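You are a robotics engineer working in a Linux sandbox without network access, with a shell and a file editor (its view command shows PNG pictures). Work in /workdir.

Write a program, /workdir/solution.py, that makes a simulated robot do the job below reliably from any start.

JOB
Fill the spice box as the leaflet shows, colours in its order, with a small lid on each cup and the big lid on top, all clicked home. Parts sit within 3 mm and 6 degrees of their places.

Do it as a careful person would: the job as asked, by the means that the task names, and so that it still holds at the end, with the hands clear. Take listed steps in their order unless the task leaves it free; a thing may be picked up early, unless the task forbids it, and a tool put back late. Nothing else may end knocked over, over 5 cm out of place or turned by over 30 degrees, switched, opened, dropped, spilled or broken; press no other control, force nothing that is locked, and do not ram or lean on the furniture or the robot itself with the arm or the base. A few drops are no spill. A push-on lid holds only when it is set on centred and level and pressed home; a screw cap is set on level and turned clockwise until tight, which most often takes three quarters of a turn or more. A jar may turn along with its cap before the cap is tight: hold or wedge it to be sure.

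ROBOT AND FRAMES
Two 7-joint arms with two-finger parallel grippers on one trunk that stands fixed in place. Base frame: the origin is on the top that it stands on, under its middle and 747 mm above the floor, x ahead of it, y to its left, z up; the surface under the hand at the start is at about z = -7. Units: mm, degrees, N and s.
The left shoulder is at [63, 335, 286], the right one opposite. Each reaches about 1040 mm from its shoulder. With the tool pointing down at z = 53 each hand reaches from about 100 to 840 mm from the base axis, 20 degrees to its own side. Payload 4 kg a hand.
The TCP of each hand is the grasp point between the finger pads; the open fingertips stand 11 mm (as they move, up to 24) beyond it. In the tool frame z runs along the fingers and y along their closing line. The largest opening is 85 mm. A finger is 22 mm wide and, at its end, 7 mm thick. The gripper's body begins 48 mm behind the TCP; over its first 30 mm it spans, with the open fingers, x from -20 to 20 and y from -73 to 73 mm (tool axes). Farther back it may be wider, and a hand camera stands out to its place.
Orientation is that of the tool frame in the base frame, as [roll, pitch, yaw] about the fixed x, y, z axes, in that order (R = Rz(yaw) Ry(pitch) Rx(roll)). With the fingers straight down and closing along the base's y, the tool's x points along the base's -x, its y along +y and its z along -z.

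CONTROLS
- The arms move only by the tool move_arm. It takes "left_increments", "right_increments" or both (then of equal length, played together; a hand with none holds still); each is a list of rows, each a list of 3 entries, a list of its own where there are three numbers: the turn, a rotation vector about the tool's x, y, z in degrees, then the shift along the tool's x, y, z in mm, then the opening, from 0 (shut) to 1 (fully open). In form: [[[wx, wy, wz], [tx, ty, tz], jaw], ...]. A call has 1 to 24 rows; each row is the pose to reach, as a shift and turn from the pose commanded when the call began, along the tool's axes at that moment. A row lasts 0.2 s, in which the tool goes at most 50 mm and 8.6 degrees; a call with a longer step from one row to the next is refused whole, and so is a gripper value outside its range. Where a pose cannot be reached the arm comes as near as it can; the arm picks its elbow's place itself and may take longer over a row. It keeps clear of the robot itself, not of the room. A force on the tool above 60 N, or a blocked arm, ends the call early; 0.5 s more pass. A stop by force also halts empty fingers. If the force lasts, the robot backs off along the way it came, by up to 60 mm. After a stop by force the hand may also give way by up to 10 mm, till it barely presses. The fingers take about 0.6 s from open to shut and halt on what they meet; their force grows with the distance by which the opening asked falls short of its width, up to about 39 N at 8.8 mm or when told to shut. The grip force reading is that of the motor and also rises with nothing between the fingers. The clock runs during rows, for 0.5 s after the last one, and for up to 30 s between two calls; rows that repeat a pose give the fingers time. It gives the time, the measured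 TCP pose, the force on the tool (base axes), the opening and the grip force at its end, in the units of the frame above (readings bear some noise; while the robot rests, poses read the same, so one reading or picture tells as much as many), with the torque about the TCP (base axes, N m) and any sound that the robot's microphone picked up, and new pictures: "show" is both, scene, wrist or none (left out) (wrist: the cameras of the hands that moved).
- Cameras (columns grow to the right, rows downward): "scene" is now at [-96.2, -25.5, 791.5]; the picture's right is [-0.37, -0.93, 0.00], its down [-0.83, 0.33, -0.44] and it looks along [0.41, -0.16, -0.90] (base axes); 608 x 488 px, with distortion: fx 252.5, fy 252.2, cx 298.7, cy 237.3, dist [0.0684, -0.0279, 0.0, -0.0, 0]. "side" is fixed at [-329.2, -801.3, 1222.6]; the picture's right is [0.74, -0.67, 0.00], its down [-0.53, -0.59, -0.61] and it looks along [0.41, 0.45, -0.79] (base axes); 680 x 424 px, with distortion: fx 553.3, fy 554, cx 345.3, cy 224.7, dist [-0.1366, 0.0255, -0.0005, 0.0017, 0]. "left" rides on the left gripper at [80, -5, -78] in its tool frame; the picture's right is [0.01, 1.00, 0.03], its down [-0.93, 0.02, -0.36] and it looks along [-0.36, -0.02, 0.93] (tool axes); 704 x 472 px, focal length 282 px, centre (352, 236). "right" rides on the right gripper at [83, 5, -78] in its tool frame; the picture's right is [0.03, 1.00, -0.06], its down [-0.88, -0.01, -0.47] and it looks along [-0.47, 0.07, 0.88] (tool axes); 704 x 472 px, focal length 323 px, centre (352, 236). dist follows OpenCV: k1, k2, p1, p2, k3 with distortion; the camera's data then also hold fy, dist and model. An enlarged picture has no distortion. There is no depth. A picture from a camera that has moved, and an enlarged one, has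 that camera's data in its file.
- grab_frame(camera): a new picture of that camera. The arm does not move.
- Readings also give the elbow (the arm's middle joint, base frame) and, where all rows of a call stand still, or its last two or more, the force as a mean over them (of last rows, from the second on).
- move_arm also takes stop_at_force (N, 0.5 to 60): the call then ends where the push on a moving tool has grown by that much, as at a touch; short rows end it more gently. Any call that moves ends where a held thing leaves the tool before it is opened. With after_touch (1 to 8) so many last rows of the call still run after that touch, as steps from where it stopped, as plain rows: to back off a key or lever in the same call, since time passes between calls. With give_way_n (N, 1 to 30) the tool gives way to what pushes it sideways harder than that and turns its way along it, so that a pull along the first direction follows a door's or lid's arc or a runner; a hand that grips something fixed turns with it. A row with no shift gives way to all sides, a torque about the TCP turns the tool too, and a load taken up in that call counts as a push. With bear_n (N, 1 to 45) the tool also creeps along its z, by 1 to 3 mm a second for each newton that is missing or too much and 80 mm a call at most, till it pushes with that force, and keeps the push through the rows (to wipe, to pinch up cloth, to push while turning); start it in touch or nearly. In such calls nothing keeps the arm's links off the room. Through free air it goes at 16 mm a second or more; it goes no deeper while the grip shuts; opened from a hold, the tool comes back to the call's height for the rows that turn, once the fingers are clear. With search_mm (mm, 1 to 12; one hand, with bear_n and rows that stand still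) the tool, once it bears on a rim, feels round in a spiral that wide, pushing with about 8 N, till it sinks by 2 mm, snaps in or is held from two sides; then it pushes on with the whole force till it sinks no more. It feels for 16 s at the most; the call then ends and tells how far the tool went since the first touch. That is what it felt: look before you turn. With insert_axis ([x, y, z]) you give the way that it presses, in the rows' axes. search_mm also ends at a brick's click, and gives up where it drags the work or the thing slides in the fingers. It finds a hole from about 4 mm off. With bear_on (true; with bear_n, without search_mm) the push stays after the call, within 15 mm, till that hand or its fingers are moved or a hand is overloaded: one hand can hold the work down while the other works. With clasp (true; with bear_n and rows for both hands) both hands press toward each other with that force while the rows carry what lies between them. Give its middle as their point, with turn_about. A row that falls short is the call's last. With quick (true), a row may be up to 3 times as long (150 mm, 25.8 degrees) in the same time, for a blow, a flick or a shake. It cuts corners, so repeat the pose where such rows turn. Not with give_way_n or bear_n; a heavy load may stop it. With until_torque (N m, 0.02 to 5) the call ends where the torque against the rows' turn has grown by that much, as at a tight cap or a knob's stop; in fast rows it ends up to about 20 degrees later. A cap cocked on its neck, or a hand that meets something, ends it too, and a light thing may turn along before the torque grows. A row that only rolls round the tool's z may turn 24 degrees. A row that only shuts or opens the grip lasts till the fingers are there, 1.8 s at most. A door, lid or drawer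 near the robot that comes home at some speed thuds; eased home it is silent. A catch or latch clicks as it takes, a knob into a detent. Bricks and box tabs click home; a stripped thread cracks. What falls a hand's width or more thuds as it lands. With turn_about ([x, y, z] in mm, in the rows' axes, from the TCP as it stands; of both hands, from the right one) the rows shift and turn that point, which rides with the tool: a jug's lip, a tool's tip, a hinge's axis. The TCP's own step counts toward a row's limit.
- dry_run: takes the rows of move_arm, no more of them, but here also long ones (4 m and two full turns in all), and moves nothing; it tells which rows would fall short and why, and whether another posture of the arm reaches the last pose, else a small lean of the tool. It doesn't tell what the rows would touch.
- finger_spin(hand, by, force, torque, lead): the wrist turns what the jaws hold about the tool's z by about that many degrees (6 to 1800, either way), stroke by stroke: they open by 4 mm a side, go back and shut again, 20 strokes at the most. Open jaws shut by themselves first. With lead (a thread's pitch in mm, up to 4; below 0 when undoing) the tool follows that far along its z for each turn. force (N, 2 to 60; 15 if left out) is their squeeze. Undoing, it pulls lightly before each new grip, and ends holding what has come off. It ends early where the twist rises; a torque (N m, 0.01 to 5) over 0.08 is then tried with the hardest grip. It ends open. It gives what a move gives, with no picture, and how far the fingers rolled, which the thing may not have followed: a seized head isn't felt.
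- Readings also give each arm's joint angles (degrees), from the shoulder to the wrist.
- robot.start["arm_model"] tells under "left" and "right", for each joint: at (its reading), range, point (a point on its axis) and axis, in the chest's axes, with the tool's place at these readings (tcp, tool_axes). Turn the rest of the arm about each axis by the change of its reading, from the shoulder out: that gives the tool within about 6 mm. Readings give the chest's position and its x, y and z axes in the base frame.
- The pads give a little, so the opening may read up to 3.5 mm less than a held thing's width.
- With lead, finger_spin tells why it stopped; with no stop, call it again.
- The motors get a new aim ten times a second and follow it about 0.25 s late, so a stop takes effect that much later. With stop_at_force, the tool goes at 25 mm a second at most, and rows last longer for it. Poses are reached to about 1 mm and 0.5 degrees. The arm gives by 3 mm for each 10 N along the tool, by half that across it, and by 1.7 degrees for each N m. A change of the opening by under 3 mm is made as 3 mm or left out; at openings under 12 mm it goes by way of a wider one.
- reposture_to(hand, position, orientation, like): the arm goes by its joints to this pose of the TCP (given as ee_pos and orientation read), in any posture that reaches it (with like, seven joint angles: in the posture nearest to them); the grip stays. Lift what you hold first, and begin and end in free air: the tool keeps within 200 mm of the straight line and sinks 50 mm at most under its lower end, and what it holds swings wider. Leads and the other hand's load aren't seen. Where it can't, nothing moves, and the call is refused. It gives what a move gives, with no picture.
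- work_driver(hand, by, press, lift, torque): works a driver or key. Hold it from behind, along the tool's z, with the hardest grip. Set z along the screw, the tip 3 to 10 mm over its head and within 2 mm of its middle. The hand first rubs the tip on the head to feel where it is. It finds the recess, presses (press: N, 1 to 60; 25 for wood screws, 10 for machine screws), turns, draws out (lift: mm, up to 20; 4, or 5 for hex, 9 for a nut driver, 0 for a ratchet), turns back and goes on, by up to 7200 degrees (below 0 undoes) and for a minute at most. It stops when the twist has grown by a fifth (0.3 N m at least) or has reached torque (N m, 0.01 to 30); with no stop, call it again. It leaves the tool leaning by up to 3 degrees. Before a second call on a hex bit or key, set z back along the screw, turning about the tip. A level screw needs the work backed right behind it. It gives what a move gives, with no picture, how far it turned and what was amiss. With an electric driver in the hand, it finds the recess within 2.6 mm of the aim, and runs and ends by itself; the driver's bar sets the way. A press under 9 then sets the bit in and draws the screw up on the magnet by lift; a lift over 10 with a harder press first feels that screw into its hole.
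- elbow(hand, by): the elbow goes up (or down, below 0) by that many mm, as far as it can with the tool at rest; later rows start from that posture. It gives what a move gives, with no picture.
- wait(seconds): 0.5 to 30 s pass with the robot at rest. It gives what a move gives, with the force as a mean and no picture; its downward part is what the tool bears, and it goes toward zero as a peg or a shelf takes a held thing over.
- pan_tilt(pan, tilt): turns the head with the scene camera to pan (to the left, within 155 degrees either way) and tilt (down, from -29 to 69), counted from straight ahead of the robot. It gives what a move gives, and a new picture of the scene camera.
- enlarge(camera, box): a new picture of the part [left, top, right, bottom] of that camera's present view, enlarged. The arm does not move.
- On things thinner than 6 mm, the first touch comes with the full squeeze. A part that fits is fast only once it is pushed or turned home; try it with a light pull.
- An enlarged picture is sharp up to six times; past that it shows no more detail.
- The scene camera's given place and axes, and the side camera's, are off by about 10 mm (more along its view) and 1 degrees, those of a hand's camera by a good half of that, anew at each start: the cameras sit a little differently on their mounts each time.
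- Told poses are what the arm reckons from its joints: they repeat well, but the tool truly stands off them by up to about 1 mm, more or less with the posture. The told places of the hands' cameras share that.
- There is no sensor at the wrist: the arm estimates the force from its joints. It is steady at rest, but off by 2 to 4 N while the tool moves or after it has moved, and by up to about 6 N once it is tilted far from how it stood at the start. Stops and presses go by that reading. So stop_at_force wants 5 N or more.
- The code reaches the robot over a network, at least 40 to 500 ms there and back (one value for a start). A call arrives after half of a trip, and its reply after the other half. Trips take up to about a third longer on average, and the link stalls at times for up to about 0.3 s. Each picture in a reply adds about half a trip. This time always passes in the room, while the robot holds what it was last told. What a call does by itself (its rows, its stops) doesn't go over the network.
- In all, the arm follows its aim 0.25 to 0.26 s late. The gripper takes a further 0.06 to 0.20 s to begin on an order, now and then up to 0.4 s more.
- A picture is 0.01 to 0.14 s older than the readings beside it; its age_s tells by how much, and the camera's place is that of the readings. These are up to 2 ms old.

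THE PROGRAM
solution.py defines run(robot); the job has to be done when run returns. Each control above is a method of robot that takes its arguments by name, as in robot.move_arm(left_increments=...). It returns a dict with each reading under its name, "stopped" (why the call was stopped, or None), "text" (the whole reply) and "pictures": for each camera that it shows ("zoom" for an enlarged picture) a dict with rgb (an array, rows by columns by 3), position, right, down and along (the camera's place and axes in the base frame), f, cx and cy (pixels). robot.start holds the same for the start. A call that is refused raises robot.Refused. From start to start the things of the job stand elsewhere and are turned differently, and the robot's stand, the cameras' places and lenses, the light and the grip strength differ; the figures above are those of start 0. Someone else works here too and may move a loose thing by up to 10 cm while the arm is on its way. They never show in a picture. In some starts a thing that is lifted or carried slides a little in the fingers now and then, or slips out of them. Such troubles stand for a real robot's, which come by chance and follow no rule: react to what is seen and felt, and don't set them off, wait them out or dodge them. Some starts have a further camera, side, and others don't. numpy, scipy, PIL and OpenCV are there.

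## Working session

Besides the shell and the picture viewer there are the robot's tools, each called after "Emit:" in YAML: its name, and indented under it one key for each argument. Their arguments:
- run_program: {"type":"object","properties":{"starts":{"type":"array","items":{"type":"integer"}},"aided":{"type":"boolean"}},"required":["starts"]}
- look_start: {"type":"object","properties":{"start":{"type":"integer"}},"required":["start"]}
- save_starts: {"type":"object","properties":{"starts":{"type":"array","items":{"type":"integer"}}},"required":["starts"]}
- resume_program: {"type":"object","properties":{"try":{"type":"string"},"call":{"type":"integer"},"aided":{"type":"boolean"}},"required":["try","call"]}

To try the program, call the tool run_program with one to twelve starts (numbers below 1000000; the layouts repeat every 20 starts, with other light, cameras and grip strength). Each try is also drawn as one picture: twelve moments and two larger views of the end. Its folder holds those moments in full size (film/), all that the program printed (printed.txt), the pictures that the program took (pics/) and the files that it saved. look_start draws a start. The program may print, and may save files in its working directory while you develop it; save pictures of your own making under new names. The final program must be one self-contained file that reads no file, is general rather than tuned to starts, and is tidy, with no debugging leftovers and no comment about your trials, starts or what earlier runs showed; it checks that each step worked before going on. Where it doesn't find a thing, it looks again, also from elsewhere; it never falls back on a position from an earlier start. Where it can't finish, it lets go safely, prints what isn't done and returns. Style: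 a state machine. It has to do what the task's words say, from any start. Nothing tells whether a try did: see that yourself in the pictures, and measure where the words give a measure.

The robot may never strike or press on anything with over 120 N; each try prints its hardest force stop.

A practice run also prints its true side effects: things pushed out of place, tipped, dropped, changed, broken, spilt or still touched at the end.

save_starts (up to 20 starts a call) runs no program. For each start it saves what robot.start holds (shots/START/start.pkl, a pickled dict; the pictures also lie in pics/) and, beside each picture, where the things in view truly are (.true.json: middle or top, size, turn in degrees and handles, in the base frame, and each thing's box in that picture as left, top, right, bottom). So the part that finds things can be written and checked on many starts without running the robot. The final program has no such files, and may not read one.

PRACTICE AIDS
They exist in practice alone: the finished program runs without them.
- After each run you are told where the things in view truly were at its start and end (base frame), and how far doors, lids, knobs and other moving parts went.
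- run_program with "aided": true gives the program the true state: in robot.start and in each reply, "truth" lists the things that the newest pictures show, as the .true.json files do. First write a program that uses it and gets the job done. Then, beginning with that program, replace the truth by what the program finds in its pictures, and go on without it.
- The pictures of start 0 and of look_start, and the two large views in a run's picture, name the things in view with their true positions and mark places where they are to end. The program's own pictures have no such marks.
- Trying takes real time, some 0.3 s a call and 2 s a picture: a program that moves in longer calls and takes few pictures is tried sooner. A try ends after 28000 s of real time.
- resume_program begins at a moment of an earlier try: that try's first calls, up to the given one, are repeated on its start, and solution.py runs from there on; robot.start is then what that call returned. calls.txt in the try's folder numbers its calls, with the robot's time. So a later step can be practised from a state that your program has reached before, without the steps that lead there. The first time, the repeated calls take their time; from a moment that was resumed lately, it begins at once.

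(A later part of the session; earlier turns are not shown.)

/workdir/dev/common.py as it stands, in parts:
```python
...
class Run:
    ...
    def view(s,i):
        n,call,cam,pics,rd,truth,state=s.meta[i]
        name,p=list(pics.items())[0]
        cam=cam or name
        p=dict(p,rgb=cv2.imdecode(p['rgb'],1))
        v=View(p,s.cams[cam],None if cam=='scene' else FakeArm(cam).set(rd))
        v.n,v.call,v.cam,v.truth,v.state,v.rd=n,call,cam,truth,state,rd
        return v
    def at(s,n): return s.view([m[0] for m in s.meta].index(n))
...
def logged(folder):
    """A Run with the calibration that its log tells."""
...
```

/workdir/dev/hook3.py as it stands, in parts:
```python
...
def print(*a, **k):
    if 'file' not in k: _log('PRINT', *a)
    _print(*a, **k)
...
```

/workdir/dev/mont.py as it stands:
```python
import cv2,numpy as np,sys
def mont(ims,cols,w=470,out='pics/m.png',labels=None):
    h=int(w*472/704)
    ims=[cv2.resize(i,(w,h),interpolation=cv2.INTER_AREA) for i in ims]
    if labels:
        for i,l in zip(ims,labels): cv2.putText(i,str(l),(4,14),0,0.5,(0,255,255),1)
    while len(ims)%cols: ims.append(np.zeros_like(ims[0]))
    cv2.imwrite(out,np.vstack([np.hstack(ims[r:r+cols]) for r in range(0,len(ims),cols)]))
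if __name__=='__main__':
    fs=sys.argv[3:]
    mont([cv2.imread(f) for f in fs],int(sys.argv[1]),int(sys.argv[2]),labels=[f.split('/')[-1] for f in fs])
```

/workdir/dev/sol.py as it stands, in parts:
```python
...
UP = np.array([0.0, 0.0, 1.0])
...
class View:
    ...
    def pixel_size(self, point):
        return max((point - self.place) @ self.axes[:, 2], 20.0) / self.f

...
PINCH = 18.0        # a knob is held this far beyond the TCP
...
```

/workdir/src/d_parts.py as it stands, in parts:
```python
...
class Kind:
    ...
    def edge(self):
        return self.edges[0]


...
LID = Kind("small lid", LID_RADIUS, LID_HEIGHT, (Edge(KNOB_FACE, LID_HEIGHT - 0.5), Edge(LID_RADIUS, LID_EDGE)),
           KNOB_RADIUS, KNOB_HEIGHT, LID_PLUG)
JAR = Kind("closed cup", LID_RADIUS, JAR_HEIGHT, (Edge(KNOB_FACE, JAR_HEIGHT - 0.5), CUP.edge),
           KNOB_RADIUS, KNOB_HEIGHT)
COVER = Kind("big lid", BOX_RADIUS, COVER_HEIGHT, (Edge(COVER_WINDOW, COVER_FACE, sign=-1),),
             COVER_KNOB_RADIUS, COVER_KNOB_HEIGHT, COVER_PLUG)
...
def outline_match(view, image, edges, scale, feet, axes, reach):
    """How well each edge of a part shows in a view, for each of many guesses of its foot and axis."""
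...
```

View /workdir/pics/m.png

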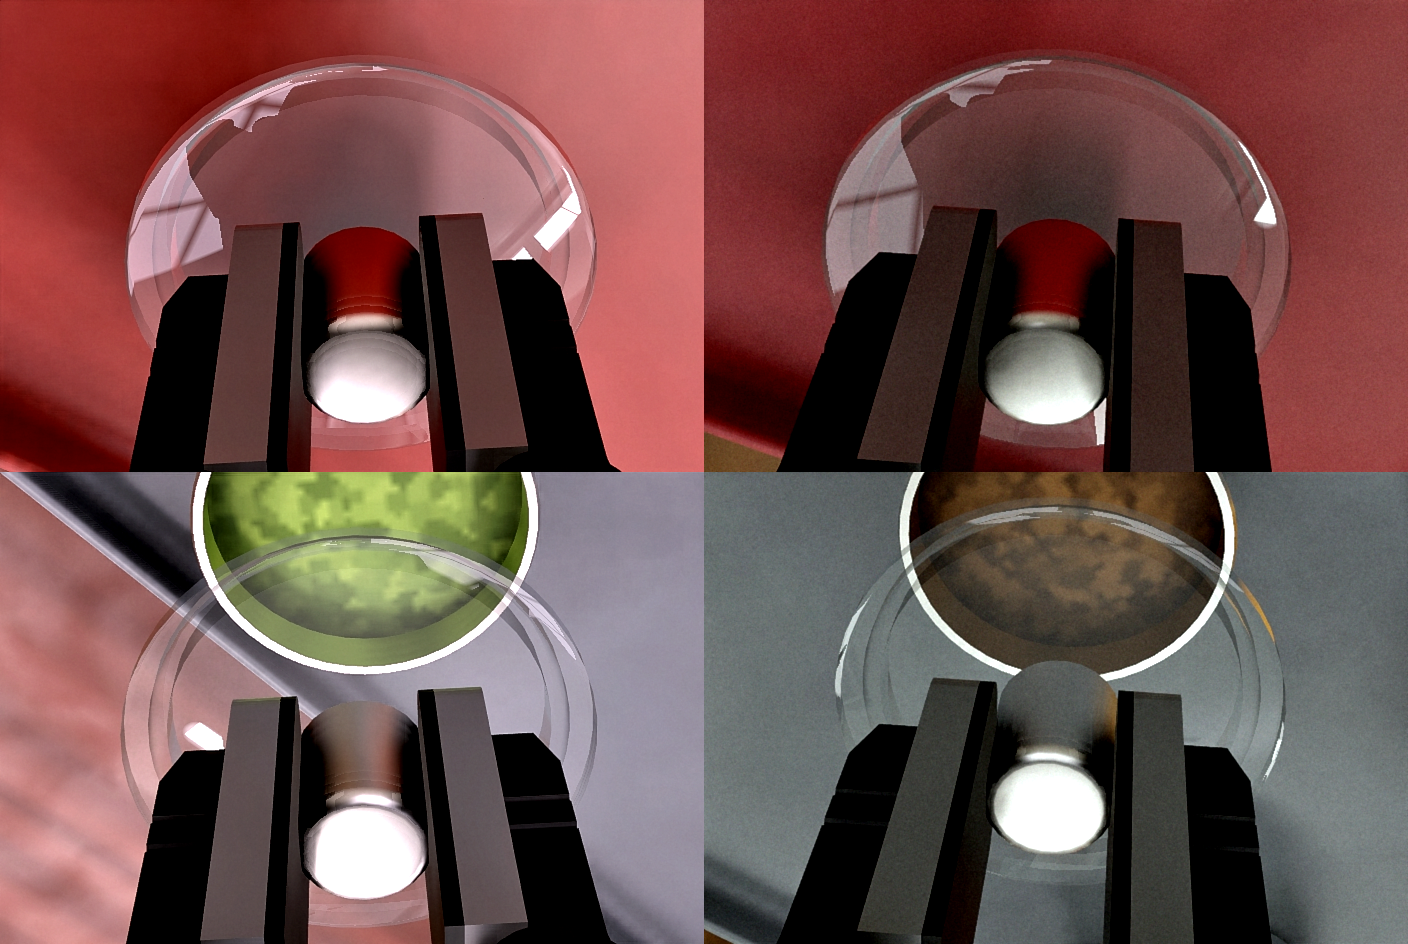

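```bash
cd /workdir && sed -i 's/flat = heading(np.arange(0.0, 360.0, 7.5))/flat = heading(np.arange(0.0, 360.0, 4.0))/' src/d_parts.py && cat > dev/t9.py <<'E'
from common import *
import re
def fit_hold(view,kind,scale,mark,axis,edges,free,prior):
    x,y,z=view.tool.T; side=np.cross(y,axis)
    pivot=view.tcp+PINCH*z; foot=mark-scale*kind.edge.height*axis
    def posed(g):
        turn=Rotation.from_rotvec(g[:,2:3]*y,degrees=True)
        return pivot+turn.apply(foot-pivot)+g[:,:1]*side-g[:,1:2]*axis+g[:,3:]*y, turn.apply(axis)
    pixel=view.pixel_size(mark)
    guesses=np.unique(np.array(list(product(np.arange(-4.5,4.6,0.75),np.arange(-3,12.1,0.75),np.arange(-12,12.1,1.5),[0.0])))*free,axis=0)
    near=np.unique(np.array(list(product(*[np.arange(-3,4)/3]*3,(-0.3,0,0.3))))*[1,1.4,2,1]*free,axis=0)
    for reach in (0.8,0.5,0.3,0.25):
        reach_=max(reach,pixel)
        image=cv2.GaussianBlur(view.white,(0,0),0.7*reach_/pixel)
        m=outline_match(view,image,edges,scale,*posed(guesses),reach_)
        best=np.argmax(m.sum(0)-abs(guesses)@prior)
        g=guesses[best]; guesses=g+near*reach*2
    f,a=posed(g[None]); return g,m[:,best],f[0]+scale*kind.edge.height*a[0],(f[0]-foot)@side
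out={}
V={LID:[('z',LID.edges,[0,1,0,1],[0,0.002,0,0]),('zt',LID.edges,[0,1,1,1],[0,0.002,0.03,0])],
   JAR:[('xzt',JAR.edges[1:],[1,1,1,1],[.03,0.002,0.01,0]),('zt',JAR.edges[1:],[0,1,1,1],[0,0.002,0.01,0])],
   COVER:[('xzt',COVER.edges,[1,1,1,1],[.03,0.002,0.01,0])]}
for f in sorted(glob.glob('runs/010*'))+['runs/008_start0']:
  R=logged(f); s=R.table.scale
  for l in open(f+'/log.txt'):
    m=re.match(r"\[(\d+)\]\s+inhand ([a-z ]+) \[([^\]]*)\] (.*)",l)
    if m:
        kind={k.name:k for k in (LID,JAR,COVER)}[m[2]]; v=R.at(int(m[1])); p=np.array(m[3].split(),float)
        T=[t for t in eval(m[4]) if t[0][:3]==('big' if 'big' in m[2] else 'sma')]; t=min(T,key=lambda t:abs(t[2][1]-p[2]))
        for name,*a in V[kind]:
            g,mt,mark,fx=fit_hold(v,kind,s,p,UP,*a)
            err=mark+UP*s*(kind.height-kind.edge.height)-[*t[1],t[2][1]]
            out.setdefault((kind.name,name),[]).append([*g[:3],fx,err[2],mt[0]])
            if (np.abs(g[:3])>[1.5,3,3]).any(): print(f[-6:],m[1],kind.name,name,g,mt,round(err[2],1),t[3])
        if kind is LID: out.setdefault(('lid as jar',''),[]).append([fit_hold(v,JAR,s,p,UP,*V[JAR][0][1:])[1][0]])
for k,a in out.items(): a=np.array(a); print(k,len(a),'mean',a.mean(0),'sd',a.std(0),'\n  min',a.min(0),'max',a.max(0))
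E
python3 dev/t9.py | tail -40
```

```text
start3 205 closed cup xzt [ 0.    1.78 -3.27  0.  ] [0.3] -3.4 0
start3 205 closed cup zt [ 0.    1.78 -3.27  0.  ] [0.3] -3.4 0
start3 309 closed cup xzt [-0.33  1.78 -3.2   0.  ] [0.46] -1.4 0
start3 309 closed cup zt [ 0.    2.25 -3.6   0.  ] [0.45] -1.9 0
start4 100 closed cup xzt [ 0.    2.06 -3.5  -0.18] [0.53] -1.4 0
start4 100 closed cup zt [ 0.    2.06 -3.5  -0.18] [0.53] -1.4 0
start4 106 closed cup xzt [-0.2   1.5  -3.67 -0.12] [0.49] -1.5 0
start4 106 closed cup zt [ 0.    1.78 -3.67 -0.12] [0.49] -1.8 0
start4 265 small lid z [ 0.    6.47  0.   -0.3 ] [0.45 0.29] -1.9 0
start4 265 small lid zt [ 0.    6.47  0.67 -0.3 ] [0.45 0.32] -1.9 0
start4 271 closed cup xzt [0.   5.53 0.   0.  ] [0.63] -1.1 0
start4 271 closed cup zt [0.   5.53 0.   0.  ] [0.63] -1.1 0
start4 276 closed cup xzt [0.33 4.5  1.73 0.  ] [0.56] -0.8 0
start4 276 closed cup zt [0.   4.03 1.73 0.  ] [0.53] -0.3 0
start4 310 closed cup xzt [1.82 1.21 0.17 0.48] [0.56] -1.9 1
start4 333 big lid xzt [-0.42  5.72  0.47  0.96] [0.52] -11.5 3
start5 92 small lid z [ 0.    5.44  0.   -0.78] [0.56 0.24] -0.7 0
start5 92 small lid zt [ 0.    5.44  0.13 -0.78] [0.56 0.24] -0.7 0
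start7 190 small lid zt [ 0.   -1.03  3.2   0.18] [0.65 0.37] 1.1 0
start8 272 closed cup xzt [ 0.    0.75 -3.47  0.18] [0.56] -1.1 0
start8 272 closed cup zt [ 0.    0.75 -3.47  0.18] [0.56] -1.1 0
start8 315 closed cup xzt [ 1.62 -0.29  2.13  0.3 ] [0.47] 0.2 0
start0 171 closed cup xzt [-0.47  0.56 -5.47 -0.18] [0.48] -0.5 0
start0 171 closed cup zt [ 0.    1.22 -6.   -0.3 ] [0.45] -1.2 0
start0 240 closed cup xzt [-1.53  0.57 -2.33  0.3 ] [0.45] -0.5 0
start0 240 closed cup zt [ 0.    1.97 -3.27  0.18] [0.37] -1.9 0
start0 244 closed cup zt [ 0.    1.69 -4.23  0.3 ] [0.43] -1.8 1
start0 310 closed cup zt [ 0.    1.31 -3.13  0.18] [0.45] -1.3 0
('small lid', 'z') 106 mean [ 0.   -0.41  0.   -0.   -0.16  0.49] sd [0.   1.25 0.   0.   1.1  0.11] 
  min [-0.   -3.75  0.   -0.   -2.36  0.23] max [-0.    6.47  0.    0.    3.28  0.71]
('small lid', 'zt') 106 mean [ 0.   -0.51 -0.58  0.16 -0.07  0.51] sd [0.   1.28 1.05 0.3  1.08 0.1 ] 
  min [ 0.   -3.47 -2.53 -1.02 -2.36  0.25] max [0.   6.47 3.2  0.72 3.   0.72]
('lid as jar', '') 106 mean [0.26] sd [0.06] 
  min [0.1] max [0.38]
('closed cup', 'xzt') 101 mean [ 0.26 -0.12  0.4  -0.09 -0.05  0.51] sd [0.54 1.1  1.41 1.12 0.94 0.07] 
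  min [-1.53 -2.06 -5.47 -2.01 -3.45  0.3 ] max [1.82 5.53 2.73 4.36 2.29 0.65]
('closed cup', 'zt') 101 mean [ 0.   -0.47  0.31 -0.27  0.3   0.48] sd [0.   1.38 1.71 1.56 1.26 0.08] 
  min [ 0.   -2.71 -6.   -2.97 -3.45  0.26] max [0.   5.53 3.23 5.3  3.04 0.65]
('big lid', 'xzt') 12 mean [-0.    0.21  0.08 -0.03 -1.41  0.78] sd [0.25 1.68 0.26 0.27 3.12 0.09] 
  min [ -0.42  -0.75  -0.4   -0.57 -11.46   0.52] max [0.53 5.72 0.67 0.53 0.65 0.85]
```

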